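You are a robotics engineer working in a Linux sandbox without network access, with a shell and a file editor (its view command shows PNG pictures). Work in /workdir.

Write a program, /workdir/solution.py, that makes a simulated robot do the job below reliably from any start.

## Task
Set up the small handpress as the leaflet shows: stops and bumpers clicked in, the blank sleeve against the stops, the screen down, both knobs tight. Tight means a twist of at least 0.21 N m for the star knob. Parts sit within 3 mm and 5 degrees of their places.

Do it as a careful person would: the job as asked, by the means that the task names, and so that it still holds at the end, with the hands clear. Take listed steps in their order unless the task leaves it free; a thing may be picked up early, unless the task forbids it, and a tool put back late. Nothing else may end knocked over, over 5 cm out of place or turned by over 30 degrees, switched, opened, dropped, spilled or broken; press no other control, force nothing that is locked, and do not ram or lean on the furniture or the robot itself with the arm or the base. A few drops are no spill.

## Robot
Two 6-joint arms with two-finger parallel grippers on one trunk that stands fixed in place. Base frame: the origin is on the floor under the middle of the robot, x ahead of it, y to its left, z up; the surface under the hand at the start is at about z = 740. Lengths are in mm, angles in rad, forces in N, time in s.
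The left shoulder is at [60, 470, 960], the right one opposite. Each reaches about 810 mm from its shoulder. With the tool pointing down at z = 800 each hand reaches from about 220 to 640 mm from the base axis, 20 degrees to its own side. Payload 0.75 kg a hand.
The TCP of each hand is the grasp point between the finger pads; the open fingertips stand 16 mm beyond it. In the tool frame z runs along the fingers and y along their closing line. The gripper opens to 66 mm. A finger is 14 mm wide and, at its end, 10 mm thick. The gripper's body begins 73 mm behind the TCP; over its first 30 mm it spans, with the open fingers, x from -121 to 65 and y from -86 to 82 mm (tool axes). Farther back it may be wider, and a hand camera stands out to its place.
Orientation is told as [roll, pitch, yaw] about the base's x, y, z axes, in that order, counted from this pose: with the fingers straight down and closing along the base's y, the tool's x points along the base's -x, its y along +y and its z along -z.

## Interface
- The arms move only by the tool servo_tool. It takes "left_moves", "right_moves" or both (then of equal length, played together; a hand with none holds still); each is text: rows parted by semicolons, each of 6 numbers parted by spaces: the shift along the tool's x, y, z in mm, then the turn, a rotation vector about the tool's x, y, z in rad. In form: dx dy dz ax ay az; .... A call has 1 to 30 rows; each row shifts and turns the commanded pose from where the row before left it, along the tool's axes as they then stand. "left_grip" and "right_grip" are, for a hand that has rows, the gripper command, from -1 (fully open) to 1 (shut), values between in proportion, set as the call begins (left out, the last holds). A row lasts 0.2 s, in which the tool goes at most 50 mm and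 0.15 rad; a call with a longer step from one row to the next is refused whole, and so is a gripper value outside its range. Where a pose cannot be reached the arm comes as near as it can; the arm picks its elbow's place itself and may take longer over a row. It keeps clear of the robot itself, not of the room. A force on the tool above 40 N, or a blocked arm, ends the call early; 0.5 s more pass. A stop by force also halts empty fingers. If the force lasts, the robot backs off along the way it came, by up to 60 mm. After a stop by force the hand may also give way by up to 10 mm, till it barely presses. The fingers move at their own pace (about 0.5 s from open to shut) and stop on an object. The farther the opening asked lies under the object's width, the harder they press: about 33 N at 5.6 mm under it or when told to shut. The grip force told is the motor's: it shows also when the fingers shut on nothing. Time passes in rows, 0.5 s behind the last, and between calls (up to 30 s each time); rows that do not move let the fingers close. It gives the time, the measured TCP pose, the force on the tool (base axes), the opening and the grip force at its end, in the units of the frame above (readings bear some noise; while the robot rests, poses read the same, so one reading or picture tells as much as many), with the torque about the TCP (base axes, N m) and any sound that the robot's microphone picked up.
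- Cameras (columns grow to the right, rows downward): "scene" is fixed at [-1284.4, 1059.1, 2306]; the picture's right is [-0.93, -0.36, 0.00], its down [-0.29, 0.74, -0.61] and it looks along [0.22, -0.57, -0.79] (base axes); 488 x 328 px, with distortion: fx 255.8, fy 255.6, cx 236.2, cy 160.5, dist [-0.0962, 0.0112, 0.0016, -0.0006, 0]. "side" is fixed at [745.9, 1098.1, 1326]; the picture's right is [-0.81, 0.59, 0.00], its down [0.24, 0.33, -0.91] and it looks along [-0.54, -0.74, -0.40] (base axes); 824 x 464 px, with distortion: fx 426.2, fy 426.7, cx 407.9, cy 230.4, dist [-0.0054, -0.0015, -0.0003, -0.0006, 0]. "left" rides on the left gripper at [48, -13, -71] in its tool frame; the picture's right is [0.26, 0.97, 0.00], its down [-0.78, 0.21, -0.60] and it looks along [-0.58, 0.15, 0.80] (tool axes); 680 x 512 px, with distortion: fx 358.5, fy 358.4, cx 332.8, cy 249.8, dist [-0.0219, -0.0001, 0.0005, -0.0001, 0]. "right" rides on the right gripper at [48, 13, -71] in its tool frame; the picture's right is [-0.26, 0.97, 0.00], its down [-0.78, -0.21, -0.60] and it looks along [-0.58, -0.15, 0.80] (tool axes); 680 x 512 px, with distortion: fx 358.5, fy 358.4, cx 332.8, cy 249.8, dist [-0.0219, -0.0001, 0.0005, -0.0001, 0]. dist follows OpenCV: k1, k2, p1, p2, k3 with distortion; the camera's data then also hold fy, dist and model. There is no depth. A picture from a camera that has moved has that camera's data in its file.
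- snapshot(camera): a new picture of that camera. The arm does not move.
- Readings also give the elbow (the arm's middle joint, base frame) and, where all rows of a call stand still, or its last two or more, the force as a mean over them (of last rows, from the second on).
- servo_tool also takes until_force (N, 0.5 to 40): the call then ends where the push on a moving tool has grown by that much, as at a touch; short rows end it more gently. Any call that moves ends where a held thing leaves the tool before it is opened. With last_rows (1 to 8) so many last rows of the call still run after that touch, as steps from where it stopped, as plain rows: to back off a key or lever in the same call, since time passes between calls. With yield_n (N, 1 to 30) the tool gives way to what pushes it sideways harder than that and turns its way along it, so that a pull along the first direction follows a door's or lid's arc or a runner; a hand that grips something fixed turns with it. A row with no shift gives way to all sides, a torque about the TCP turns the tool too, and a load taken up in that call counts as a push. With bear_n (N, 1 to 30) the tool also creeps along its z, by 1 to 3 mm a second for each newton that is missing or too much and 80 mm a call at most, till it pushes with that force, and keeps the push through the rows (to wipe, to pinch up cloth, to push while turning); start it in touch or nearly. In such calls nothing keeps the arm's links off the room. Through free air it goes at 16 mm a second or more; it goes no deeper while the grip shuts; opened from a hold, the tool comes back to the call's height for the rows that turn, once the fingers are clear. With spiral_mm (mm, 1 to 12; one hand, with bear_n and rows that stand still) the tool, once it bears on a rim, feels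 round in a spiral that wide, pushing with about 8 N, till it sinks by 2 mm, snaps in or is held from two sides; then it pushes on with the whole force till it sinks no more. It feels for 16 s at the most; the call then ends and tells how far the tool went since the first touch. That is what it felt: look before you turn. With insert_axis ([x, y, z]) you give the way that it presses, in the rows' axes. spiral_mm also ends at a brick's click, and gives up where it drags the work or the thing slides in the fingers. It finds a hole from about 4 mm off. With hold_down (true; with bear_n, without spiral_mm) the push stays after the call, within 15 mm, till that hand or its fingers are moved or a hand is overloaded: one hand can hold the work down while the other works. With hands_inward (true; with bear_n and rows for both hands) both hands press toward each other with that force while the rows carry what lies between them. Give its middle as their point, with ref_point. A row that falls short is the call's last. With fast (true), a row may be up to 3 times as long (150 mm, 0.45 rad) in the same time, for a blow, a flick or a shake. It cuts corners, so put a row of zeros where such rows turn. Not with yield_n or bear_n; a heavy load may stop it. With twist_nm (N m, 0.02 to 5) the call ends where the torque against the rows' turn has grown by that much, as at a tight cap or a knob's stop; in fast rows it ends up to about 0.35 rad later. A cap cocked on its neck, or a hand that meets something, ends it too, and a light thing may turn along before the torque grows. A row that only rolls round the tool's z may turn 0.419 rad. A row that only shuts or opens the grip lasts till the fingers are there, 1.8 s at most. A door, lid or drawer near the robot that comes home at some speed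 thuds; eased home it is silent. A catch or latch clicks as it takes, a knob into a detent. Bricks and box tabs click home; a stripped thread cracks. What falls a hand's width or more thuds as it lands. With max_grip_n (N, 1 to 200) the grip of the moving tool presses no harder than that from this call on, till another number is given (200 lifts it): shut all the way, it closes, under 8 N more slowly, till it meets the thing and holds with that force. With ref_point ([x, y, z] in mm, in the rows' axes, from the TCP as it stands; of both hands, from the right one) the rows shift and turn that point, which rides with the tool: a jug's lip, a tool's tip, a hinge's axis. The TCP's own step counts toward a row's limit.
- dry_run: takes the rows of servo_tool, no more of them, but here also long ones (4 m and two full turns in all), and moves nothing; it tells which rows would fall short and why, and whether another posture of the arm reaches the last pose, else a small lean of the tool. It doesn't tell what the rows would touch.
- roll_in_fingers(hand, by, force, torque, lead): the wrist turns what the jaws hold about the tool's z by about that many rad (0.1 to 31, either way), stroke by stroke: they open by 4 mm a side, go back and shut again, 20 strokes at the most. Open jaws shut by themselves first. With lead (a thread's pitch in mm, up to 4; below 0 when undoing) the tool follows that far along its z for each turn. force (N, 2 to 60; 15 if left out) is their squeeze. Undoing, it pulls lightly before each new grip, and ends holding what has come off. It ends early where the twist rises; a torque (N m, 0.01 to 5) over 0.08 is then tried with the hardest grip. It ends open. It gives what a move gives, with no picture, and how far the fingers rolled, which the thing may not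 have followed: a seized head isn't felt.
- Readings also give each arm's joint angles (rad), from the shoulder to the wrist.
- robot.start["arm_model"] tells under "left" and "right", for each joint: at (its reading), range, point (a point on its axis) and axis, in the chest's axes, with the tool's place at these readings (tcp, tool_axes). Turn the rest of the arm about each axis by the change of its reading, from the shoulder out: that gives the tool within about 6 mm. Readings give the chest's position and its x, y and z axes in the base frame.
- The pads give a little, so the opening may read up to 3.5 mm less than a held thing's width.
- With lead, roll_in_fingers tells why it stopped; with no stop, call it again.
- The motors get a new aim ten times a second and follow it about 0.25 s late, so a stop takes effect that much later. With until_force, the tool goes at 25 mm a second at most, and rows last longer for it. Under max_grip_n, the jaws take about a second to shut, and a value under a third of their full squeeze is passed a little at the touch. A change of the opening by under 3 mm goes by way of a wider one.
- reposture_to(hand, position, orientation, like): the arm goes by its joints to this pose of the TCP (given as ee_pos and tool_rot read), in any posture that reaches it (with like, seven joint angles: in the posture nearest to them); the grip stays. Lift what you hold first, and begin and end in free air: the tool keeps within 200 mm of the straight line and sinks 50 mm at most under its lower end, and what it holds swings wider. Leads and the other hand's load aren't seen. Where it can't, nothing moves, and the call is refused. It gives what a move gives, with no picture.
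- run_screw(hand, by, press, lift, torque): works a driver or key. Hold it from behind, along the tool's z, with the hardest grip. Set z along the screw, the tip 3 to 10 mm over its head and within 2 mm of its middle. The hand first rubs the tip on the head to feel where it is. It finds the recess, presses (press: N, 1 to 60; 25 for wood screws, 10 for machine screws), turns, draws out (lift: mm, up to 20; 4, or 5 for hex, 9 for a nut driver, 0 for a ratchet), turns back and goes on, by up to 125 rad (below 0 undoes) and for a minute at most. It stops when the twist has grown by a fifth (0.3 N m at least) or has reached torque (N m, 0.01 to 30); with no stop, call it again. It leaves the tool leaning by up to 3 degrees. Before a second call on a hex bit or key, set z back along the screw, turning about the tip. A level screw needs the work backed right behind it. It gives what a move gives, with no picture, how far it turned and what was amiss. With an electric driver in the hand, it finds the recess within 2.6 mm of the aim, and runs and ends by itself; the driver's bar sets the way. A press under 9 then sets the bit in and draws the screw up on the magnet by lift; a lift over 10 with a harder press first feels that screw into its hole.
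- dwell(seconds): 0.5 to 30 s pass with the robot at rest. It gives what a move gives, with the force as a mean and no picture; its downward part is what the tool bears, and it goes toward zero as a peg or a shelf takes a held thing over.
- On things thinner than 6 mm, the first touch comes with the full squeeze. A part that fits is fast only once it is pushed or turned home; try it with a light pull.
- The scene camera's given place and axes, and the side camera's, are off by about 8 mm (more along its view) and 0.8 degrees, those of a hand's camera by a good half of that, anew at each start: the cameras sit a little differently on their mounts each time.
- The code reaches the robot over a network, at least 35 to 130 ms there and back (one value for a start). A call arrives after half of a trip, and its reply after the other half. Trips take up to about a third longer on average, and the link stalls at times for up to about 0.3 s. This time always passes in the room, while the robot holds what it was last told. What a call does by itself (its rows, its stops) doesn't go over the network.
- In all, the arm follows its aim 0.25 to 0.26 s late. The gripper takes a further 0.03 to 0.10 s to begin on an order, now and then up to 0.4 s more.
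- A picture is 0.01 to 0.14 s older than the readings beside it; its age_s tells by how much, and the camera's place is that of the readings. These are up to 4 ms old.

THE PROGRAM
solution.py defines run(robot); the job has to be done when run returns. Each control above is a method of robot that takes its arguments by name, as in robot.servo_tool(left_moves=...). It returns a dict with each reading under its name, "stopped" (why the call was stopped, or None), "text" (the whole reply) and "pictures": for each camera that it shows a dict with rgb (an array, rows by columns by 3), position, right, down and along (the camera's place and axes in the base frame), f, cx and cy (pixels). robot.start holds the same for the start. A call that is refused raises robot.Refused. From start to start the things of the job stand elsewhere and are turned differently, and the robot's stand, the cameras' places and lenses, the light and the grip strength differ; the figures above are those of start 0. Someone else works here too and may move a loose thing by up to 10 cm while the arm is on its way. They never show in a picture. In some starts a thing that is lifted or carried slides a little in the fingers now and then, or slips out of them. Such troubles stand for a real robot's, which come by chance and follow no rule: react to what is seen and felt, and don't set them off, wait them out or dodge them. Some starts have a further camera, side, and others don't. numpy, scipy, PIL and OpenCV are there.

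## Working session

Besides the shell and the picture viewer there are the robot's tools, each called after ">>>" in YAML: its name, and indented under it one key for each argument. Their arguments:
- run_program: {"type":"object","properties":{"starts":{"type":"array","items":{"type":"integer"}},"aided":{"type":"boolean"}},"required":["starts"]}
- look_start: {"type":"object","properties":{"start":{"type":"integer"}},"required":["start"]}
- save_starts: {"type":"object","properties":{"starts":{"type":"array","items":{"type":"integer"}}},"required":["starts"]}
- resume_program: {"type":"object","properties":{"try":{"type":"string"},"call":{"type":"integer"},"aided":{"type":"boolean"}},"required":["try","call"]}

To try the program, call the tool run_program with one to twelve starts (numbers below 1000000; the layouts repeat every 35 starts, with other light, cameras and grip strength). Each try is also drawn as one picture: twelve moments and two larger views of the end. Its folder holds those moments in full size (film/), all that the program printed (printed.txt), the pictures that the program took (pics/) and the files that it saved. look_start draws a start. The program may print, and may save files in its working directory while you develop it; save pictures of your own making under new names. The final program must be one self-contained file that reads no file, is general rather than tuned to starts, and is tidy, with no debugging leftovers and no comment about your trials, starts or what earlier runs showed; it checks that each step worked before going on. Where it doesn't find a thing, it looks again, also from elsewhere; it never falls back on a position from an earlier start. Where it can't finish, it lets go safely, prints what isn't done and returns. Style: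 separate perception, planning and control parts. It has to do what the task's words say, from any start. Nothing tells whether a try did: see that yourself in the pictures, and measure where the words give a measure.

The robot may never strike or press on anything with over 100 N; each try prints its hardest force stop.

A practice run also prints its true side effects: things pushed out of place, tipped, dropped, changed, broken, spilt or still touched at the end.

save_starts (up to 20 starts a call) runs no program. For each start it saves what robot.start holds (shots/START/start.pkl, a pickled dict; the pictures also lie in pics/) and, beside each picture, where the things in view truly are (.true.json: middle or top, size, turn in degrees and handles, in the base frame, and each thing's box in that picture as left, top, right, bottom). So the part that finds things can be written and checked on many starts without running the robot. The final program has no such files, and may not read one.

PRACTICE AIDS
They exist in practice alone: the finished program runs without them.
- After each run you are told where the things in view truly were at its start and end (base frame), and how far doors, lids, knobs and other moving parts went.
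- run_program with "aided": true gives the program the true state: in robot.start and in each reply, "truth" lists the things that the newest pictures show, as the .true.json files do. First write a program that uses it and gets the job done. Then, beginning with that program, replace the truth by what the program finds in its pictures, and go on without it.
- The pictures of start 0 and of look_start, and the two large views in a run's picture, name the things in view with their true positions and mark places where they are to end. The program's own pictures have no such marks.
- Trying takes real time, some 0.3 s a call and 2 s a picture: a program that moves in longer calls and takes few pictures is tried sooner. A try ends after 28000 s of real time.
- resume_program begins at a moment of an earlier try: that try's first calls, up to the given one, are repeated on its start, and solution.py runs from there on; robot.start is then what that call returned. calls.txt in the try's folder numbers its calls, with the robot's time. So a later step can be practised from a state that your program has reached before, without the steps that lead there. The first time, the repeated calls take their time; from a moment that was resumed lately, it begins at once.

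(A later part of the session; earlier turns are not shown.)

```bash
cd /workdir && cat src/40_planning.py
```

```text
# ----------------------------------------------------------------------------
# Planning: room for the hands
# ----------------------------------------------------------------------------

def skin(solid, step):
    """Points along the lines between the corners of a solid."""
    points = np.concatenate([np.linspace(a, b, int(np.linalg.norm(b - a) / step) + 2)
                             for a, b in itertools.combinations(solid.corners, 2)])
    points = points[solid.distance(points) > -0.1]
    kept = list(solid.corners)
    for point in points:
        if np.linalg.norm(kept - point, axis=1).min() > 0.7 * step:
            kept.append(point)
    return np.array(kept)


TIP_SKIN = skin(FINGER[0], 5)
FINGER_SKIN = np.concatenate([TIP_SKIN, skin(FINGER[1], 12), skin(FINGER[2], 22)])
BODY_SKIN = np.concatenate([skin(solid, step) for solid, step in zip(BODY, (20, 20, 15, 45))])


def finger_points(opening, points=FINGER_SKIN):
    """Points on both fingers, in the tool's frame."""
    return np.concatenate([(points + Y * opening / 2) * [1, side, 1] for side in (1, -1)])


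def body_points(arm):
    return BODY_SKIN * [1, -arm.side, 1]


def hand_points(arm, opening):
    return np.r_[body_points(arm), finger_points(opening)]


def hand_gap(A, B):
    """How far two open hands stay from each other, with the wide berth that the robot gives them."""
    points = np.r_[BODY_SKIN[::3], finger_points(FULL_OPENING)[::6],
                   list(itertools.product((-121, -30, 65), (-86, 0, 86), (-73, -103)))]
    return cKDTree(carry(A, points)).query(carry(B, points))[0].min()


def carry_each(poses, points):
    """Points carried by each of several poses."""
    poses = poses.astype(np.float32)
    return (poses[:, :3, :3] @ points.T.astype(np.float32) + poses[:, :3, 3:]).swapaxes(1, 2)


class Ground:
    """A map of the heights of all that stands on the table, in cells of a millimetre."""

    CORNER, SIZE = np.array([120, -800]), (780, 1600)
    MARGINS = (0, 1, 2, 4, 7, 12)

    def __init__(self, things, table):
        self.table, heights = table, np.full(self.SIZE, table, np.float32)
        for thing in things:
            for solid in thing.shape.solids:
                corners = carry(thing.pose, solid.corners)[:, :2] - self.CORNER
                low = np.clip(np.floor(corners.min(0)).astype(int), 0, self.SIZE)
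                high = np.clip(np.ceil(corners.max(0)).astype(int) + 1, 0, self.SIZE)
                window = heights[low[0]:high[0], low[1]:high[1]]
                normals = solid.normals @ thing.pose[:3, :3].T
                cells = np.moveaxis(np.indices(window.shape), 0, -1) + low + self.CORNER
                left = solid.limits + normals @ thing.place - cells @ normals[:, :2].T
                up = normals[:, 2] > -1e-6
                top = (left[..., up] / np.maximum(normals[up, 2], 1e-6)).min(-1)
                bottom = (left[..., ~up] / normals[~up, 2]).max(-1)
                window[...] = np.where(top >= bottom, np.maximum(window, top), window)
        self.maps = [cv2.dilate(heights, np.ones((2 * m + 1, 2 * m + 1), np.uint8)).ravel() for m in self.MARGINS]

    def cells(self, points):
        row, column = ((points[..., k] + (0.5 - int(self.CORNER[k]))).astype(np.int32) for k in (0, 1))
        return row * self.SIZE[1] + column

    def heights(self, points, margin=0):
        return self.maps[self.MARGINS.index(margin)].take(self.cells(points), mode="clip")

    def headrooms(self, points, margins):
        """How high sets of points stay over everything within each of some margins around them."""
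        cells, z = self.cells(points), np.ascontiguousarray(points[..., 2])
        return [(z - self.maps[self.MARGINS.index(m)].take(cells, mode="clip")).min(-1) for m in margins]

    def headroom(self, points, margin=0):
        return self.headrooms(points, [margin])[0]


def heading_to(arm, spot):
    return np.arctan2(*(spot - arm.chain.shoulder)[1::-1])


def strain(arm, tools):
    """How awkward poses are for an arm; infinite where it cannot reach them or rise from them."""
    q, allowed = arm.reach(tools)
    allowed = allowed & arm.reach(pose(20 * Z) @ tools)[1]
    hand = carry_each(tools, np.concatenate([solid.corners for solid in BODY]) * [1, -arm.side, 1])
    room = (hand[..., 0] - TRUNK - 14 * (np.abs(hand[..., 1]) > 380)).min(-1)
    cost = sum(5.0 * (np.abs(q - bad).max(-1) < 0.2) for bad in arm.shunned) + 2 / np.maximum(room, 2)
    q = np.moveaxis(q, -1, 0)
    cost += (0.2 / (q[2] - 0.45)) ** 2 + (0.25 / q[4]) ** 2 + (q[3] / 2.2) ** 4 + (q[5] / 2.8) ** 4
    return np.where(allowed & (room > 0), cost, np.inf)


def body_crowding(arm, tools, ground):
    """How tight poses are for a hand's body; infinite where it would touch something."""
    room = ground.headroom(carry_each(tools, body_points(arm)), 4)
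    return np.where(room > 2, 4 / np.maximum(room, 2), np.inf)


def finger_crowding(tools, points, openings, ground):
    """How high fingers at several poses and openings stay over the ground, and over what is near them."""
    spread = (tools[:, :3, 1] * openings[:, None] / 2).astype(np.float32)[:, None]
    return np.minimum(*(ground.headrooms(carry_each(tools, points * [1, side, 1]) + side * spread, (0, 1, 2, 4, 7))
                        for side in (1, -1)))


# ----------------------------------------------------------------------------
# Planning: grasps
# ----------------------------------------------------------------------------

PAD = np.array([[2.7 + u * (5 + 0.33 * up), 0, 17.1 + 0.5 * u - up]
                for up in np.arange(0, 24, 0.5) for u in np.linspace(-1, 1, 11)])
OVER = pose(R=rot(X * np.pi))


class Grasp:
    """A pose of the tool in a thing's frame, with the width between the pads there."""

    def __init__(self, spot, heading, tilt, width, tip, cost=0.0, below=False, rough=False):
        """The pads close on a spot, across the heading; their tips reach down to z = tip.

        From below, the hand comes from the thing's underside and tip is the height that they reach up to.
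        A rough grasp does not lie flat on the thing's faces, and only serves to bring it to a stage.
        """
        axes, side = tool_axes(heading, tilt), OVER if below else np.eye(4)
        spot, tip = carry(side, spot), -tip if below else tip
        pad = PAD @ axes.T
        lift = tip - pad[:, 2].min()
        touch = pad[pad[:, 2] + lift < max(2 * spot[2] - tip, tip + 3)].mean(0)
        self.tool = side @ pose(np.r_[spot[:2] - touch[:2], lift], axes)
        self.width, self.tilt, self.below, self.rough = width, tilt, below, rough
        self.cost = cost + 0.6 * tilt ** 2

    def on_twin(self, T):
        """This grasp on a twin of the thing, whose pose in the thing's frame is T."""
        grasp = copy.copy(self)
        grasp.tool = T @ self.tool
        return grasp

    def as_held(self, T):
        """This grasp as it has come out, with the thing at T in the tool's frame; small errors are passed over."""
        held, error = copy.copy(self), T @ self.tool
        if np.linalg.norm(carry(error, FINGERTIP) - FINGERTIP) > 4 or np.linalg.norm(rotvec(error)) > 0.07:
            held.tool = inverse(T)
        held.cost = 0.0
        return held


@functools.cache
def grasps_for(kind):
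    """The ways to hold a thing; those that its symmetry adds are left out."""
    tilts, slight = np.arange(-35, 61, 5) * DEG, np.arange(-20, 41, 10) * DEG
    half, quarter = np.pi, np.pi / 2
    if kind is PLATEN:
        return [Grasp((0, 0, 5), 0, tilt, 50, 2) for tilt in tilts]
    if kind is SLEEVE:
        return ([Grasp((0, 0, 1), 0, tilt, 44, -2 - abs(tilt)) for tilt in tilts]
                + [Grasp((0, 0, 1), 0, tilt, 44, 0, 6) for tilt in tilts])
    if kind in (STOP, BUMPER):
        head, stem = (22, 7.8) if kind is STOP else (20, 9.6)
        return ([Grasp((0, 0, 1.5), 0, tilt, head, tip, cost) for tilt in tilts for tip, cost in ((-2, 0), (0, 0.7))]
                + [Grasp((0, 0, -5), 0, tilt, stem, -2.5, below=True) for tilt in slight])
    if kind is SCREEN:
        return [Grasp((0, y, 12), heading, tilt, 22, 4) for y in (-69, 69) for heading in (0, half) for tilt in tilts]
    if kind is JAW:
        return ([Grasp((x, 0, 4.5), heading, tilt, 42, 1.2, abs(x - 3) / 15)
                 for x in (-6, 3, 11) for heading in (0, half) for tilt in tilts]
                + [Grasp((3.1, 0, 4.5), heading, tilt, 36.3, 1.5, 0.3)
                   for heading in (quarter, -quarter) for tilt in tilts]
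                + [Grasp((3.1, 0, 4.5), heading + askew, tilt, (width + 12 * abs(np.sin(askew))) / np.cos(askew), 1.5,
                         2 + 10 * abs(askew), rough=True)
                   for heading, width in ((0, 42), (half, 42), (quarter, 36.3), (-quarter, 36.3))
                   for askew in np.array([-24, -12, 12, 24]) * DEG for tilt in tilts[1::2]]
                + [Grasp((3, 0, 3.5), heading, tilt, 42, 6.5, below=True) for heading in (0, half) for tilt in slight])
    if kind is KNOB:
        return ([Grasp((0, 0, 17), 0, tilt, 31.5, 10) for tilt in tilts]
                + [Grasp((0, 0, 4), 0, tilt, 15, 7, below=True) for tilt in slight])
    if kind is TRAY:
        return ([Grasp((28, y, 6), heading, tilt, 20, 2.5, abs(y) / 100)
                 for y in (-35, 0, 30, 55) for heading in (quarter, -quarter) for tilt in tilts[::2]]
                + [Grasp((x, 104, 8), heading, tilt, 16, 3, 2)
                   for x in (-110, -50, 10, 70) for heading in (0, half) for tilt in tilts[::2]])
    return [Grasp((x, 0, 62), 0, tilt, 18, 52, abs(x) / 40) for x in (-25, 0, 25) for tilt in tilts]


class Hold:
    """An arm's grasp on a thing in a given pose, how wide the fingers open there, and how far it can turn."""

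    def __init__(self, arm, grasp, T, opening, arc=0.0):
        self.arm, self.grasp, self.pose, self.opening, self.arc = arm, grasp, T, opening, arc

    @property
    def tool(self):
        return self.pose @ self.grasp.tool


class Access:
    """What it costs each arm to take or leave a thing with each grasp, at the best of some poses."""

    SPARES = ((2.5, 2.5), (4, 1.3), (6.5, 0.6), (10, 0.2), (15, 0.0))   # room beside each pad, and its price
    NEARNESS = np.array([3.0, 1.0, 0.5, 0.15])      # the price of passing within 1, 2, 4 and 7 mm of something

    def __init__(self, arms, grasps, poses, ground, drop=0.0):
        """With drop, the thing may be let go that much above the poses."""
        self.arms, self.grasps, self.poses = arms, grasps, np.array(poses)
        tools = self.poses @ np.array([grasp.tool for grasp in grasps])[:, None]
        costs = np.full((len(arms), *tools.shape[:2]), np.inf)
        self.openings = np.zeros(tools.shape[:2])
        g, k = np.nonzero((np.abs(tools[..., 2, 1]) < 0.36) & (tools[..., 2, 2] < -0.3))
        strains = np.array([strain(arm, tools[g, k]) for arm in arms])
        usable = np.isfinite(strains).any(0)
        g, k, strains = g[usable], k[usable], strains[:, usable]
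        tools, widths = tools[g, k], np.array([grasp.width for grasp in grasps])[g]
        slopes, shut = np.abs(tools[:, 2, 1]), finger_crowding(tools, TIP_SKIN, widths, ground)
        fingers, rises, index = np.full(len(g), np.inf), np.zeros(len(g)), np.flatnonzero(shut[0] > 0.6 - drop)
        for spare, price in self.SPARES:
            opening = np.minimum(widths[index] + 2 * spare, FULL_OPENING)
            room = np.minimum(shut[:, index], finger_crowding(tools[index], FINGER_SKIN, opening, ground))
            rise = np.maximum(0.6 - room[0], 0.0)
            cost = price + self.NEARNESS @ (room[1:] + rise < 0) + 0.1 * rise + 2 * slopes[index]
            better = (rise <= drop) & (spare > 1 + 8 * slopes[index]) & (cost < fingers[index])
            chosen = index[better]
            fingers[chosen], rises[chosen] = cost[better], rise[better]
            self.openings[g[chosen], k[chosen]] = opening[better]
            index = index[rise <= drop]
        tools[:, 2, 3] += rises
        for a, arm in enumerate(arms):
            index = np.flatnonzero(np.isfinite(strains[a] + fingers))
            costs[a, g[index], k[index]] = strains[a, index] + fingers[index] + body_crowding(arm, tools[index], ground)
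        self.table, self.costs, self.best = costs, costs.min(2), costs.argmin(2)
        self.arcs = np.zeros(self.costs.shape)

    def for_turning(self, enough, least=0.6):
        """With poses that go round once: prefer wide clockwise arcs, and begin at their start."""
        count = len(self.poses)
        step, best = 2 * np.pi / count, np.full(self.costs.shape, np.inf)
        worst = self.table
        for length in range(1, int(enough / step) + 1):
            worst = np.maximum(worst, np.roll(self.table, length, 2))
            starts = 0.4 * worst + 0.8 * self.table + 2.5 * (enough - length * step)
            better = (starts.min(2) < best) & (length * step > least)
            best[better], self.best[better] = starts.min(2)[better], starts.argmin(2)[better]
            self.arcs[better] = length * step
        self.costs = best
        return self

    def hold(self, a, g):
        k = self.best[a, g]
        return Hold(self.arms[a], self.grasps[g], self.poses[k], self.openings[g, k], self.arcs[a, g])

    def cheapest(self):
        """The best hold of all, if there is any."""
        costs = self.costs + [grasp.cost for grasp in self.grasps]
        return self.hold(*np.unravel_index(costs.argmin(), costs.shape)) if np.isfinite(costs.min()) else None


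class InHand(Access):
    """The access to a thing that an arm holds already, with the last of the grasps."""

    def __init__(self, arms, grasps, arm):
        self.arms, self.grasps = arms, grasps
        self.costs = np.full((len(arms), len(grasps)), np.inf)
        self.costs[arms.index(arm), -1] = 0.0

    def hold(self, a, g):
        return None


class Leg:
    """One carry: the hold that takes a thing and the one that leaves it, at a stage or at its seat."""

    def __init__(self, cost, take=None, leave=None, staged=False):
        self.cost, self.take, self.leave, self.staged = cost, take, leave, staged


def cheapest_leg(grasps, takes, leaves, weight=1.0):
    """The best way from one access to another, in one hand or handed from below to the other hand."""
    own = np.array([grasp.cost for grasp in grasps])
    costs = takes.costs + weight * leaves.costs + own
    best = np.unravel_index(costs.argmin(), costs.shape)
    if np.isfinite(costs[best]):
        return Leg(costs[best], takes.hold(*best), leaves.hold(*best))
    below, tilts = np.array([(grasp.below, grasp.tilt) for grasp in grasps]).T
    across = np.array([grasp.width for grasp in grasps]) < 40
    gives = np.where(below > 0, takes.costs + 3 * own, np.inf)
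    gets = np.where((below == 0) & across & (np.abs(tilts) < 0.62), weight * leaves.costs + 3 * own, np.inf)[::-1]
    giver = (gives.min(1) + gets.min(1)).argmin()
    cost = gives[giver].min() + gets[giver].min() + 3
    if not np.isfinite(cost):
        return Leg(np.inf)
    return Leg(cost, takes.hold(giver, gives[giver].argmin()), leaves.hold(1 - giver, gets[giver].argmin()))


def stages_for(kind, bed, ground):
    """The free places on the press where a thing can be put down to be grasped anew, each with its twins."""
    quarter = np.pi / 2
    if kind is PLATEN:
        spots = [level(-15, 92, 0), level(-15, -40, 0), level(*SLOT, 12)]
    elif kind is SLEEVE:
        spots = [level(*SLOT, 12)]
    elif kind in (STOP, BUMPER):
        spots = [level(x, y, STEM) for x, y in ((-105, -38), (-60, -38), (45, -45), (-150, -90), (-115, 98), (-55, 92))]
    elif kind is KNOB:
        spots = ([SCREEN_SEAT @ level(x, y, 20) for x, y in ((-149, 0), (-149, -60), (-149, 60), (-60, -69), (-60, 69))]
                 + [level(x, -90, 0) for x in (-150, 50)])
    elif kind is JAW:
        spots = [SCREEN_SEAT @ level(x, y, 20, yaw) @ pose((-14, 0, 0)) for x, y, yaw in (
            (-138, 0, 0), (-138, 38, 0), (-138, -38, 0), (-160, 0, 2 * quarter), (128, 0, 2 * quarter),
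            *[(x, side * y, turn * side * quarter) for x in (-95, 20) for side in (1, -1)
              for y, turn in ((58, -1), (80, 1))])]
    else:
        spots = []
    return [kind.twins(bed @ spot) for spot in spots
            if ground.headroom(carry(bed @ spot, kind.shape.edges[:, 0]), 1) > -2.5]


def plan_leg(arms, thing, bed, seat, ground, detour):
    """The first leg of the best way for a thing to its seat, straight or by way of one or two stages."""
    kind, holders = thing.kind, [arm for arm in arms if arm.held is thing]
    grasps = grasps_for(kind) + [arm.style.as_held(arm.grasp) for arm in holders]
    takes = InHand(arms, grasps, *holders) if holders else Access(arms, grasps, kind.twins(thing.pose), ground, 1.0)
    if not np.isfinite(takes.costs.min()):
        return Leg(np.inf)
    if kind is KNOB:
        leaves = Access(arms, grasps, kind.twins(bed @ seat, 48), ground).for_turning(1.1)
    else:
        leaves = Access(arms, grasps, kind.twins(bed @ seat), ground, kind.drop)
    leaves.costs[:, [grasp.rough for grasp in grasps]] = np.inf
    best = cheapest_leg(grasps, takes, leaves, 1.5)
    if best.cost <= takes.costs.min() + 1.5 * leaves.costs.min() + detour + 1:
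        return best
    stages = [Access(arms, grasps, stage, ground, 1.5) for stage in stages_for(kind, bed, ground)]
    last = [cheapest_leg(grasps, stage, leaves, 1.5).cost for stage in stages]
    for stage, onward in zip(stages, last):
        onward = min(onward, *(cheapest_leg(grasps, stage, other).cost + detour + cost
                               for other, cost in zip(stages, last)))
        leg = cheapest_leg(grasps, takes, stage)
        if leg.cost + detour + onward < best.cost:
            best = Leg(leg.cost + detour + onward, leg.take, leg.leave, True)
    return best


def plan_meeting(giver, taker, kind, grasp):
    """A pose in the air for the thing that one hand holds from below, and its twin for the other hand's grasp."""
    along = rot(-X * taker.side * np.pi / 2)
    poses = np.array([pose((x, y, 1000), rot(Z * swing) @ rot(X * rise) @ along @ rot(Z * roll))
                      for x, y in ((380, 0), (430, 0), (340, 0)) for swing in (0, 0.35, -0.35)
                      for rise in (0, 0.35, -0.35) for roll in np.arange(12) * np.pi / 6])
    gives = inverse(giver.grasp)
    twins = [twin for twin in kind.twins(np.eye(4)) if abs((twin @ grasp.tool)[:3, 1] @ gives[:3, 1]) < 0.3]
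    if not twins:
        raise Failure(f"the {kind.name} cannot be handed over")
    costs = np.array([strain(giver, poses @ gives) + strain(taker, poses @ twin @ grasp.tool)
                      + 3 * (1 + gives[:3, 2] @ (twin @ grasp.tool)[:3, 2]) for twin in twins])
    t, k = np.unravel_index(costs.argmin(), costs.shape)
    if not np.isfinite(costs[t, k]):
        raise Failure("the hands cannot meet")
    return poses[k], twins[t]


def plan_set_aside(arm, bed, ground):
    """A pose of the tool at which the held thing is back where it came from, or else on a free spot of the bed."""
    tools = [] if arm.source is None else [arm.source @ inverse(arm.grasp), arm.source @ arm.style.tool]
    tools = np.array(tools + [pose(spot, tool_axes(heading_to(arm, spot), tilt * DEG))
                              for tilt in (15, 35) for spot in carry(bed, raised(SPARE_SPOTS, 20))])
    points = np.r_[carry(arm.grasp, arm.held.shape.edges[:, 0]), finger_points(min(arm.opening + 8, FULL_OPENING))]
    tools[:, 2, 3] += 0.5 - ground.headroom(carry_each(tools, points))
    costs = strain(arm, tools) + body_crowding(arm, tools, ground) + 3 * np.arange(len(tools))
    if not np.isfinite(costs.min()):
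        raise Failure(f"there is no place to put the {arm.held.kind.name} down")
    return tools[costs.argmin()]


# ----------------------------------------------------------------------------
# Planning: making room, pressing and looking
# ----------------------------------------------------------------------------

STUD_REACH = 665.0      # how far from a shoulder a knob is easy to turn
LEEWAY = 41.0           # how far the bed or the tray may end from where it stood


def free_way(board, way, ground):
    """How far the bed or the tray may slide along a direction, over a ground without it and what it carries."""
    edges = board.shape.edges
    front = raised(carry(board.pose, edges[edges[:, 3] @ board.pose[:3, :3].T @ way > 0.2, 0])[:, :2], ground.table + 3)
    lengths = np.arange(150.0)
    astray = np.linalg.norm((board.place - board.home + lengths[:, None] * way)[:, :2], axis=1)
    barred = (astray > LEEWAY) & (np.gradient(astray) > 0)
    barred |= ground.headroom(front + (lengths[:, None, None] + 9) * way) < 0
    return max(np.r_[barred, True].argmax() - 1, 0)


def plan_pull(arms, bed, ground):
    """How far to pull the bed toward the robot, where its studs lie too far away."""
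    shoulders = np.array([arm.chain.shoulder for arm in arms])
    spans, most = carry(bed.pose, raised(STUDS, 0))[:, None] - shoulders, free_way(bed, -X, ground)
    return next((way for way in range(most)
                 if np.linalg.norm((spans - way * X)[..., :2], axis=2).min(1).max() < STUD_REACH), most)


def grasp_cost(arms, kind, T, ground):
    grasps = grasps_for(kind)
    return (Access(arms, grasps, kind.twins(T), ground, 1.0).costs + [grasp.cost for grasp in grasps]).min()


def plan_tray_shift(arms, thing, tray, things, table):
    """A shift of the tray after which a thing on it or beside it can be grasped; None if there is none."""
    ground, best = Ground([other for other in things if not tray.carries(other)], table), (np.inf, None)
    for angle in np.array([0, 25, -25, 50, -50, 90, -90]) * DEG:
        way = rot(Z * angle) @ -X
        shift = way * free_way(tray, way, ground)
        if np.linalg.norm(shift) > 10:
            moved = {other: Thing(other.kind, shifted(other.pose, shift * tray.carries(other))) for other in things}
            cost = grasp_cost(arms, thing.kind, moved.pop(thing).pose, Ground(moved.values(), table)) + abs(angle)
            best = min(best, (cost, shift), key=lambda option: option[0])
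    return best[1]


def plan_push(arms, thing, ground):
    """An arm, a pose of its shut fingertips beside a thing, and a shift that takes it where it is easier to grasp."""
    outline, fingers, options = carry(thing.pose, thing.shape.edges[:, 0]), finger_points(0), []
    floor, middle = outline[:, 2].min(), outline.mean(0)
    for way, length in itertools.product(raised(circle(1, count=12), 0), (25, 50)):
        stages = np.linspace(0, length, 6)[:, None, None] * way
        if ground.headroom(outline + stages[1:]).min() < -2.5 or middle[0] + length * way[0] < WORKSPACE[0, 0] + 55:
            continue
        merit = min(grasp_cost(arms, thing.kind, shifted(thing.pose, length * way), ground), 15) + length / 25
        for arm in arms:
            tools = np.array([pose(middle, tool_axes(heading_to(arm, middle) + aside, tilt, roll)) @ pose(-FINGERTIP)
                              for aside in (0, 0.5, -0.5) for tilt in np.arange(0, 71, 10) * DEG for roll in (0, 1.57)])
            tools[:, 2, 3] += floor + 2.5 - carry_each(tools, fingers)[..., 2].min(1)
            points = carry_each(tools, fingers)
            ahead = np.where(points[..., 2] < outline[:, 2].max() + 2, points @ way, -np.inf).max(1)
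            tools[:, :3, 3] += np.outer((outline @ way).min() - 3 - ahead, way)
            costs = merit + np.max([strain(arm, poses) + body_crowding(arm, poses, ground)
                                    + np.where(ground.headroom(carry_each(poses, fingers), 1) > 0.5, 0, np.inf)
                                    for poses in (pose(stage[0]) @ tools for stage in stages)], 0)
            options.append((costs.min(), arm, tools[costs.argmin()], (length + 3) * way))
    cost, *push = min(options, key=lambda option: option[0], default=[np.inf])
    if not np.isfinite(cost):
        raise Failure(f"the {thing.kind.name} lies where no hand can get at it")
    return push


def plan_hook(arms, bed, ground):
    """An arm and a pose for its shut fingers in the bed's notch, from which they can pull the bed nearer."""
    toward = -np.sign(bed[0, 0])
    spot, best = carry(bed, (NOTCH[0] + 9 * toward, NOTCH[1], -5)), (np.inf, None, None)
    for arm in arms:
        heading = heading_to(arm, spot)
        tilts = np.arange(0, 45, 5) * DEG
        tools = np.array([pose(spot, tool_axes(heading, tilt)) @ pose(-FINGERTIP) for tilt in tilts])
        costs = strain(arm, tools) + body_crowding(arm, tools, ground) + tilts ** 2
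        costs[ground.headroom(carry_each(tools, finger_points(0))) < -1] = np.inf
        if costs.min() < best[0]:
            best = costs.min(), arm, tools[costs.argmin()]
    return best[1:]


def plan_touch(arms, spot, ground):
    """An arm and a pose in which its shut fingertips rest on a spot."""
    best = np.inf, None, None
    for arm in arms:
        heading = heading_to(arm, spot)
        tilts = np.arange(0, 60, 5) * DEG
        tools = np.array([pose((*spot[:2], 0), tool_axes(heading, tilt)) @ pose(-FINGERTIP) for tilt in tilts])
        tools[:, 2, 3] += spot[2] - carry_each(tools, finger_points(0))[..., 2].min(1)
        costs = strain(arm, tools) + body_crowding(arm, tools, ground) + 2 * tilts ** 2
        costs[ground.headroom(carry_each(tools, finger_points(0)), 2) < -1.5] = np.inf
        if costs.min() < best[0]:
            best = costs.min(), arm, tools[costs.argmin()]
    if best[1] is None:
        raise Failure("no hand can press there")
    return best[1:]


def plan_view(arm, spot, distance, elevation, swing, ground, other):
    """A free pose of the tool from which its camera looks at a spot about as asked; None if there is none."""
    heading = heading_to(arm, spot) + swing
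    changes = np.array(list(itertools.product((0, 30, 60, 100, 150, 220), (0, -0.2, 0.2, -0.4, -0.6), (0, -0.4, 0.4))))
    cameras = [pose(spot, tool_axes(heading + aside, 54 * DEG - elevation - higher) @ arm.eye.mount[:3, :3])
               @ pose(-(distance + farther) * Z) for farther, higher, aside in changes]
    tools = np.array(cameras) @ inverse(arm.eye.mount)
    costs = 0.3 * strain(arm, tools) + np.abs(changes) @ (0.01, 2, 1)
    costs[ground.headroom(carry_each(tools, hand_points(arm, FULL_OPENING)[::3]), 12) < 25] = np.inf
    for k in np.argsort(costs)[:np.isfinite(costs).sum()]:
        if min(hand_gap(tools[k], other), hand_gap(tools[k], shifted(other, -40 * Z))) > 25:
            return tools[k]
    return None
```

```bash
cd /workdir && cat src/50_control.py src/52_moves.py
```

```text
# ----------------------------------------------------------------------------
# Control: the arms
# ----------------------------------------------------------------------------

SUBSETS = np.array(list(itertools.product((0.0, 1.0), repeat=6))[1:])


class Arm:
    """What an arm reads, and where its motors were last told to go."""

    JERK = np.array([1.4, 2.2, 2.8, 2.8, 2.8, 2.4]) * 1e-3  # scatter of where a joint comes to rest
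    SAG = np.array([0, -19, -7, 2, 0, 0]) * 1e-3            # aim less angle, in the middle of the play
    STIFFNESS = np.array([100, 350, 350, 25, 60, 20]) * 1e3  # N mm per rad

    def __init__(self, name, start):
        self.name = name
        self.side = 1 if name == "left" else -1
        self.chain = Chain(start["arm_model"][name], np.array(start["chest position"]))
        self.read(start)
        self.eye = Eye(self.chain, start["pictures"][name], self.q)
        self.aim = self.q.copy()
        self.play = np.array([1.2, 13, 5, 2, 3, 2]) * 1e-3     # lag of a joint behind its aim, from friction
        self.sag = self.SAG.copy()
        self.lean = np.zeros(6)     # the side of the play on which each joint is
        self.astray = False         # is the record of the aim in doubt?
        self.held, self.grasp, self.style = None, None, None    # a thing, its pose in the tool's frame, its Grasp
        self.source = None          # where that thing lay before
        self.shunned = []           # joint angles near which something has gone wrong

    def refined(self, q, told):
        """The joint readings, made finer by a reading of the tool's pose."""
        weight = np.array([10, 10, 10, 2000, 2000, 2000.0])
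        rows = self.chain.jacobian(q, told[:3, 3]) * weight[:, None]
        miss = twist_between(self.chain.forward(q), told) * weight
        return q + np.linalg.solve(rows.T @ rows + np.eye(6) * 2e5, rows.T @ miss)

    def read(self, reply):
        axes = Rotation.from_euler("xyz", reply[self.name + "_tool_rot"]).as_matrix() @ DOWN
        q = np.array(reply[self.name + "_joint angles"])[Chain.JOINTS]
        self.q = self.refined(q, pose(reply[self.name + "_ee_pos"], axes))
        self.opening = reply[self.name + "_gripper_width"]
        self.squeeze = reply[self.name + "_finger_force"]
        self.force = np.array(reply.get(self.name + "_mean force", reply[self.name + "_wrist_force"]))
        self.torque = np.array(reply[self.name + "_ft_torque"])

    @property
    def tool(self):
        return self.eye.tool(self.q)

    def is_empty(self):
        """Have the fingers lost what they held?"""
        return self.opening < 0.45 * self.style.width

    def reach(self, T, margin=0.0):
        """The joint readings at which the tool truly has a pose, and whether they are allowed."""
        q = self.chain.solve(T) - self.eye.offsets
        low = np.maximum(self.chain.low + 0.05, [-4, -4, 0.56, -4, 0.15, -4]) + margin
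        return q, np.all((q > low) & (q < self.chain.high - [0.05, 0, 0.05, 0.05, 0.05, 0.05] - margin), -1)

    def solve(self, T, margin=0.0):
        q, allowed = self.reach(T, margin)
        return q if allowed else None

    def aims(self, path):
        """Aims that lead the joints along a path in spite of their friction."""
        aims, before = [], self.q
        for q in path:
            self.lean = np.where(np.abs(q - before) > 3e-4, np.sign(q - before), self.lean)
            aims.append(q + self.sag + self.lean * self.play)
            before = q
        return aims

    def rates(self, point):
        """Shift of a point of the tool, and the tool's turn, per joint."""
        return self.chain.jacobian(self.q + self.eye.offsets, carry(self.tool, point))

    def load(self, force, point):
        """How far the aims must lie beyond the joints for a point of the tool to exert a force."""
        return force @ self.rates(point)[:3] / self.STIFFNESS

    def trim(self, T, point, lever, height=1.0):
        """The joint steps that bring a point of the tool nearest to where it is at pose T, and the error now.

        Joints move in little jerks, so those with a long lever are spared for small errors.
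        Turns count at the given lever, errors along the shoulder's arc with the weight height.
        """
        rows, weight = self.rates(point), np.diag([1.0, 1.0, 1.0, lever, lever, lever])
        arc = unit(rows[:3, 1])
        weight[:3, :3] -= (1 - height) * np.outer(arc, arc)
        miss = weight @ np.r_[carry(T, point) - carry(self.tool, point), twist_between(self.tool, T)[3:]]
        rows = weight @ rows * SUBSETS[:, None]
        steps = np.linalg.solve(rows.swapaxes(1, 2) @ rows + 300 * np.eye(6), (miss @ rows)[..., None])[..., 0]
        costs = (np.sum((np.einsum("nij,nj->ni", rows, steps) - miss) ** 2, 1)
                 + 0.6 * np.sum((rows * self.JERK) ** 2, (1, 2)) + 300 * np.sum(steps ** 2, 1))
        return steps[costs.argmin()], np.linalg.norm(miss)

    def learn(self, before):
        """After a move through free air: where does the play lie now?"""
        lag = self.aim - self.q
        surprise = ((self.q - before) * self.lean > 0.002) * (lag - self.lean * self.play - self.sag)
        self.play = np.clip(self.play + 0.12 * self.lean * np.clip(surprise, -0.008, 0.008), 0, 0.03)
        sag = np.clip(self.sag + 0.3 * np.clip(surprise, -0.015, 0.015), lag - self.play - 0.007,
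                      lag + self.play + 0.007)
        self.sag = np.clip(sag, self.SAG - 0.018, self.SAG + 0.018)


class Rig:
    """Both arms, and the calls that move them."""

    ROW_SHIFT, ROW_TURN, ROWS = 48.0, 0.145, 30

    def __init__(self, robot):
        self.robot = robot
        self.sounds = []
        self.left, self.right = self.arms = [Arm(name, robot.start) for name in HANDS]
        for arm in self.arms:
            self.sync(arm)

    def other(self, arm):
        return self.right if arm is self.left else self.left

    def call(self, control, **arguments):
        try:
            return getattr(self.robot, control)(**arguments)
        except self.robot.Refused as refusal:
            for arm in self.arms:
                arm.aim, arm.astray = arm.q + arm.sag, True
            raise Failure(f"the robot refused a move ({refusal})") from None

    def heard(self, sound):
        return any(sound in line for line in self.sounds)

    def take_in(self, reply):
        for arm in self.arms:
            arm.read(reply)
            if arm.held:
                arm.held.pose = arm.tool @ arm.grasp
        self.reply = reply
        self.sounds += [line for line in reply["text"].splitlines() if line.startswith("heard")]
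        return reply["stopped"]

    def sync(self, arm):
        """Tie the record of an arm's aim to its true command again, without moving it."""
        arm.aim, arm.lean, arm.astray = arm.q + arm.sag, np.zeros(6), False
        T = arm.chain.forward(arm.aim)
        angles = Rotation.from_matrix(T[:3, :3] @ DOWN).as_euler("xyz")
        with contextlib.suppress(Failure):
            self.take_in(self.call("reposture_to", hand=arm.name, position=T[:3, 3].tolist(),
                                   orientation=angles.tolist(), like=np.insert(arm.q, 2, 0).tolist()))

    def send(self, aims, openings=None, **options):
        """Play joint aims, one list for each arm that moves. Returns why it stopped early, if it did."""
        arms = list(aims)
        steps = [[arm.aim for arm in arms]]
        for goals in zip(*aims.values()):
            starts = steps[-1]
            twists = np.array([twist_between(arm.chain.forward(a), arm.chain.forward(b))
                               for arm, a, b in zip(arms, starts, goals)])
            count = int(max(np.linalg.norm(twists[:, :3], axis=1).max() / self.ROW_SHIFT,
                            np.linalg.norm(twists[:, 3:], axis=1).max() / self.ROW_TURN) * 1.02) + 1
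            steps += [[a + (b - a) * (i + 1) / count for a, b in zip(starts, goals)] for i in range(count)]
        for first in range(0, len(steps) - 1, self.ROWS):
            chunk, call = steps[first:first + self.ROWS + 1], dict(options)
            for k, arm in enumerate(arms):
                poses = [arm.chain.forward(step[k]) for step in chunk]
                rows = [inverse(a) @ b for a, b in zip(poses, poses[1:])]
                call[arm.name + "_moves"] = ";".join(
                    " ".join(f"{x:.6f}" for x in (*row[:3, 3], *rotvec(row))) for row in rows)
                arm.aim = chunk[-1][k]
                if openings and arm in openings:
                    call[arm.name + "_grip"] = float(np.clip(1 - 2 * openings[arm] / FULL_OPENING, -1, 1))
            stopped = self.take_in(self.call("servo_tool", **call))
            if stopped:
                for arm in arms:
                    arm.aim, arm.lean, arm.astray = arm.q + arm.sag, np.zeros(6), True
            for arm in arms:
                if arm.held and arm.is_empty():
                    lost, arm.held = arm.held, None
                    raise Failure(f"the {lost.kind.name} slipped from the fingers")
            if stopped and "left the tool" in stopped:
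                raise Failure("the fingers lost their hold")
            if stopped:
                return stopped
        return None

    def follow(self, paths, openings=None, rest=0, **options):
        """Move through free air along paths of joint readings."""
        for arm in paths:
            if arm.astray:
                self.sync(arm)
        length = max(map(len, paths.values())) + rest
        before = {arm: arm.q for arm in paths}
        aims = {arm: arm.aims(list(path) + [path[-1]] * (length - len(path))) for arm, path in paths.items()}
        stopped = self.send(aims, openings, **options)
        for arm, path in paths.items():
            if not stopped and np.abs(arm.q - path[-1]).max() > 0.04:
                stopped = self.send({arm: [arm.aim] * 3})
            if np.abs(arm.q - path[-1]).max() > 0.07:
                stopped, arm.astray = stopped or "held back", True
            if not stopped:
                arm.learn(before[arm])
        return stopped

    def nudge(self, arm, step):
        """Move joints by small steps. A step too small to overcome their sticking starts from farther back."""
        before, arm.lean = arm.q, np.sign(step)
        short = (step != 0) & (np.abs(step) < 1.5 * arm.JERK)
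        goal = arm.q + step + arm.sag + arm.lean * arm.play
        back = np.where(short, arm.q + arm.sag - arm.lean * (arm.play + 3 * arm.JERK), goal)
        self.send({arm: [back, back, goal] if short.any() else [goal]})
        arm.learn(before)

    def settle(self, arm, T, point=FINGERTIP, tolerance=0.8, lever=50.0, height=1.0, tries=5):
        """Correct the tool's pose till a point of it is where it belongs. Returns the error left."""
        for attempt in range(tries + 1):
            step, error = arm.trim(T, point, lever, height)
            if error < tolerance or attempt == tries:
                return error
            self.nudge(arm, step)

    def sweep(self, arm, goal, pace=1.0, start=None):
        """A straight path of the joints, in as few rows as the pace allows."""
        start = arm.q if start is None else start
        poses = [arm.chain.forward(q) for q in np.linspace(start, goal, 7)]
        twists = np.array([twist_between(a, b) for a, b in zip(poses, poses[1:])])
        rows = 6 * max(np.linalg.norm(twists[:, :3], axis=1).max() / self.ROW_SHIFT,
                       np.linalg.norm(twists[:, 3:], axis=1).max() / self.ROW_TURN)
        return list(np.linspace(start, goal, int(1.08 * rows / pace) + 2)[1:])

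    def look(self, arm):
        picture = self.robot.snapshot(camera=arm.name)["pictures"][arm.name]
        arm.q = arm.refined(arm.q, camera_pose(picture) @ inverse(arm.eye.told_mount))
        if arm.held:
            arm.held.pose = arm.tool @ arm.grasp
        return View(arm.eye, picture, arm.q, arm.opening)


# ----------------------------------------------------------------------------
# Control: moving about among the things
# ----------------------------------------------------------------------------

PARKED = np.array([0.0, -0.25, 2.05, 0.0, 1.35, 0.0])
WAIST, SHOULDER = np.eye(6)[:2]
WIGGLE = np.array([3, 0, 5, 5, 5, 0]) * 1e-3    # about as much as the joints' friction takes up


def blend(A, B, share):
    return nudged(A, share * twist_between(A, B))


class Mover:
    """Moves the hands among the things on the table."""

    def __init__(self, rig, scene):
        self.rig, self.scene = rig, scene

    def ground(self, *without):
        return Ground([thing for thing in self.scene.things if thing not in without], self.scene.table)

    @staticmethod
    def joints(arm, T):
        q = arm.solve(T, -0.1)
        if q is None:
            raise Failure(f"a pose is out of the {arm.name} arm's reach")
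        return q

    @staticmethod
    def above(arm, T, height):
        """Joints for a pose over T, drawn in toward the shoulder where the reach asks for that."""
        inward = unit((arm.chain.shoulder - T[:3, 3]) * [1, 1, 0])
        for back in (0, 5, 10, 20, 40, -20, -50):
            q = arm.solve(shifted(T, height * Z + back * inward), -0.1)
            if q is not None:
                return q
        raise Failure(f"the {arm.name} arm cannot rise from a pose")

    def straight(self, arm, A, B, step):
        twist = twist_between(A, B)
        count = int(max(np.linalg.norm(twist[:3]), 250 * np.linalg.norm(twist[3:])) / step) + 1
        return [self.joints(arm, blend(A, B, (i + 1) / count)) for i in range(count)]

    def run(self, arm, path, opening=None, rest=0):
        stopped = self.rig.follow({arm: path}, None if opening is None else {arm: opening}, rest)
        if stopped:
            arm.shunned.append(path[-1])
            raise Failure(f"the {arm.name} arm was {stopped}")

    def line(self, arm, T, step=12.0, opening=None, rest=0):
        """Go straight to a pose through free air; step is the way per row."""
        self.run(arm, self.straight(arm, arm.tool, T, step), opening, rest)

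    def travel(self, arm, goal, opening=None, rest=0):
        """Go to a pose: up, across and down, as high as the things on the way ask."""
        ground, start = self.ground(arm.held), arm.tool
        points = hand_points(arm, arm.opening if opening is None else opening)[::2]
        if arm.held:
            points = np.r_[points, carry(arm.grasp, arm.held.shape.edges[:, 0])]
        pace = 0.6 if arm.held else 1.0
        for height in np.arange(min(start[2, 3], goal[2, 3]), 1150, 20):
            rise, fall = ([self.above(arm, T, h) for h in np.linspace(0, max(height - T[2, 3], 0), 1 + int(
                np.ceil(max(height - T[2, 3], 0) / (36 * pace))))] for T in (start, goal))
            across = self.rig.sweep(arm, fall[-1], pace, rise[-1])
            checked = [rise[-1], *across]
            checked += [(a + b) / 2 for a, b in zip(checked, across)]
            if all(ground.headroom(carry(arm.eye.tool(q), points), 12) > 18 for q in checked):
                return self.run(arm, rise[1:] + across + fall[-2::-1], opening, rest)
        raise Failure(f"the {arm.name} arm finds no free way")

    def park(self, arm):
        if np.abs(arm.q - PARKED).max() > 0.2:
            self.travel(arm, arm.eye.tool(PARKED))

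    def rise(self, arm, height, step=10.0, rest=0):
        self.line(arm, arm.eye.tool(self.above(arm, arm.tool, height)), step, rest=rest)

    def hover(self, arm, T, distance, opening):
        """A free pose near T from which the hand's camera sees what the fingers reach at T."""
        ground, points = self.ground(), hand_points(arm, opening)[::2]
        for share in (1.0, 0.6, 0.3):
            S = shifted(T, distance * unit((1 - share) * Z - share * T[:3, 2]))
            if arm.solve(S) is not None and ground.headroom(carry(S, points), 12) > 18:
                return S
        return arm.eye.tool(self.above(arm, T, distance))

    def grip(self, arm, opening, force=200):
        self.rig.send({arm: [arm.aim]}, {arm: opening}, max_grip_n=force)

    def bear(self, arm, poses, force, point, **options):
        """Follow poses while a point of the tool exerts a force."""
        load = arm.load(force, point)
        return self.rig.send({arm: [aim + load for aim in arm.aims([self.joints(arm, T) for T in poses])]}, **options)

    def drag(self, arm, shift):
        """Shift the tool against the friction of what it pulls, and ease off. Returns how far it came."""
        start, length, way = arm.tool, np.linalg.norm(shift), unit(shift)
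        force, came = 4 * way, np.zeros(3)
        while came @ way < length - 2.5 and np.linalg.norm(force) < 36:
            goal = (came @ way + min(8, 0.6 * (length - came @ way))) * way
            aim = self.joints(arm, shifted(start, goal)) + arm.sag + arm.load(force, FINGERTIP)
            if self.rig.send({arm: [aim] * 2}):
                break
            came, before = carry(arm.tool, FINGERTIP) - carry(start, FINGERTIP), came
            aside = came - (came @ way) * way
            lag = (goal - came) @ way
            force = force + way * (3.0 if (came - before) @ way < 0.3 else np.clip(0.4 * lag, -3, 2)) - 0.3 * aside
            log("   drag", came, force)
        self.rig.sync(arm)
        return carry(arm.tool, FINGERTIP) - carry(start, FINGERTIP)

    @staticmethod
    def swung(arm, T, point, height):
        """The pose from which the shoulder alone lowers a point of the tool by a height to where it is at T."""
        q = Mover.joints(arm, T)
        return arm.eye.tool(q - SHOULDER * height / np.linalg.norm((carry(T, point) - arm.chain.shoulder)[:2]))

    def lower(self, arm, point, way, force, wiggle=1.0):
        """Lower the tool by the shoulder, so that it does not stray, and bear down. Returns how far it sank."""
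        start, load = carry(arm.tool, point), arm.load(-force * Z, point)
        still = arm.q + arm.sag + SHOULDER * arm.play
        down = SHOULDER * way / -arm.rates(point)[2, 1]
        aims = [still + share * down + share ** 2 * load for share in ((0.3, 0.7, 1) if way else (1,))]
        if wiggle:
            aims += [aims[-1] + wiggle * WIGGLE * [a, 0, b, -a, b, 0] for a, b in ((1, 0), (0, 1), (-1, 0), (0, -1), (0, 0))]
        arm.lean = SHOULDER.copy()
        self.rig.send({arm: aims})
        return start[2] - carry(arm.tool, point)[2]

    def seek(self, arm, T, point, sight, depth, force, capture, taps, test=None):
        """Tap round the place where a point of the tool touches at pose T, till it sinks by a depth or passes a test.

        A picture tells that place least well along its line of sight; the height of the touches makes up for that.
        Without a test, the first tap goes wide on purpose, to learn that height.
        """
        centre = carry(T, point)
        places = np.indices((49, 49)).reshape(2, -1).T * 0.25 - 6

        def here():
            return carry(arm.tool, point) - centre

        def caught(offset):
            return np.exp(-(np.sum((places - offset[..., None, :]) ** 2, -1) / capture ** 2) ** 2)

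        catches, untried = caught(places), np.ones(len(places))
        heights, drift = [], np.zeros(2)
        for tap in range(taps):
            probing, surface = not (heights or test), np.median(heights or [0.0])
            squared = np.sum((places - sight[:2] * surface * sight[2] / (sight[2] ** 2 + 0.15)) ** 2, 1)
            belief = untried * (np.exp(-squared / 2) + 0.08 * np.exp(-squared / 10))
            if probing:
                belief = caught(4.5 * unit(T[:2, 1]))
            chances = catches @ belief
            goal = self.swung(arm, shifted(T, np.r_[places[chances.argmax()] - drift, surface]), point, 5.0)
            if here()[2] < surface + 3:
                self.rig.nudge(arm, SHOULDER * (surface + 5 - here()[2]) / arm.rates(point)[2, 1])
            for attempt in range(8):
                arc = arm.rates(point)[:3, 1]
                landing = (here() + arc * (surface - here()[2]) / arc[2])[:2]
                if caught(landing + drift) @ belief > (0.05 if probing else 0.7 - 0.06 * attempt) * chances.max():
                    break
                self.rig.nudge(arm, arm.trim(goal, point, 40.0, 0.3)[0])
            sank = self.lower(arm, point, max(here()[2] - surface, 0.1), force)
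            trace, deep = [here()], surface - depth - 3.5 * probing
            while sank > 0.3 and here()[2] > deep:
                sank = self.lower(arm, point, 0, force)
                trace.append(here())
            log("  tap", tap, attempt, places[chances.argmax()], landing, *trace[:1], *trace[1:][-1:])
            if test() if test else here()[2] <= deep:
                return True
            if trace[-1][2] > 8:
                break
            untried *= 1 - 0.8 * caught(np.array([landing, *np.array(trace)[:, :2]])).max(0)
            drift += 0.3 * (np.clip(trace[0][:2] - landing, -1, 1) - drift)
            heights.append(trace[-1][2])
        return False

    def is_tied(self, arm, point):
        """Does a point of the tool stay where it is under a light pull, upward and toward the robot's side?"""
        q, start, rates = arm.q, carry(arm.tool, point), arm.rates(point)
        step = WAIST * -10 * np.sign(rates[0, 0]) / np.linalg.norm(rates[:3, 0]) + SHOULDER * 3.5 / rates[2, 1]
        self.rig.send({arm: arm.aims([q + step / 2, q + step, q + step])})
        moved = carry(arm.tool, point) - start
        log("   tied?", moved)
        if np.linalg.norm(moved[:2]) > 4:
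            return False
        arm.lean = np.zeros(6)
        self.rig.send({arm: [q + arm.sag]})
        return True
```

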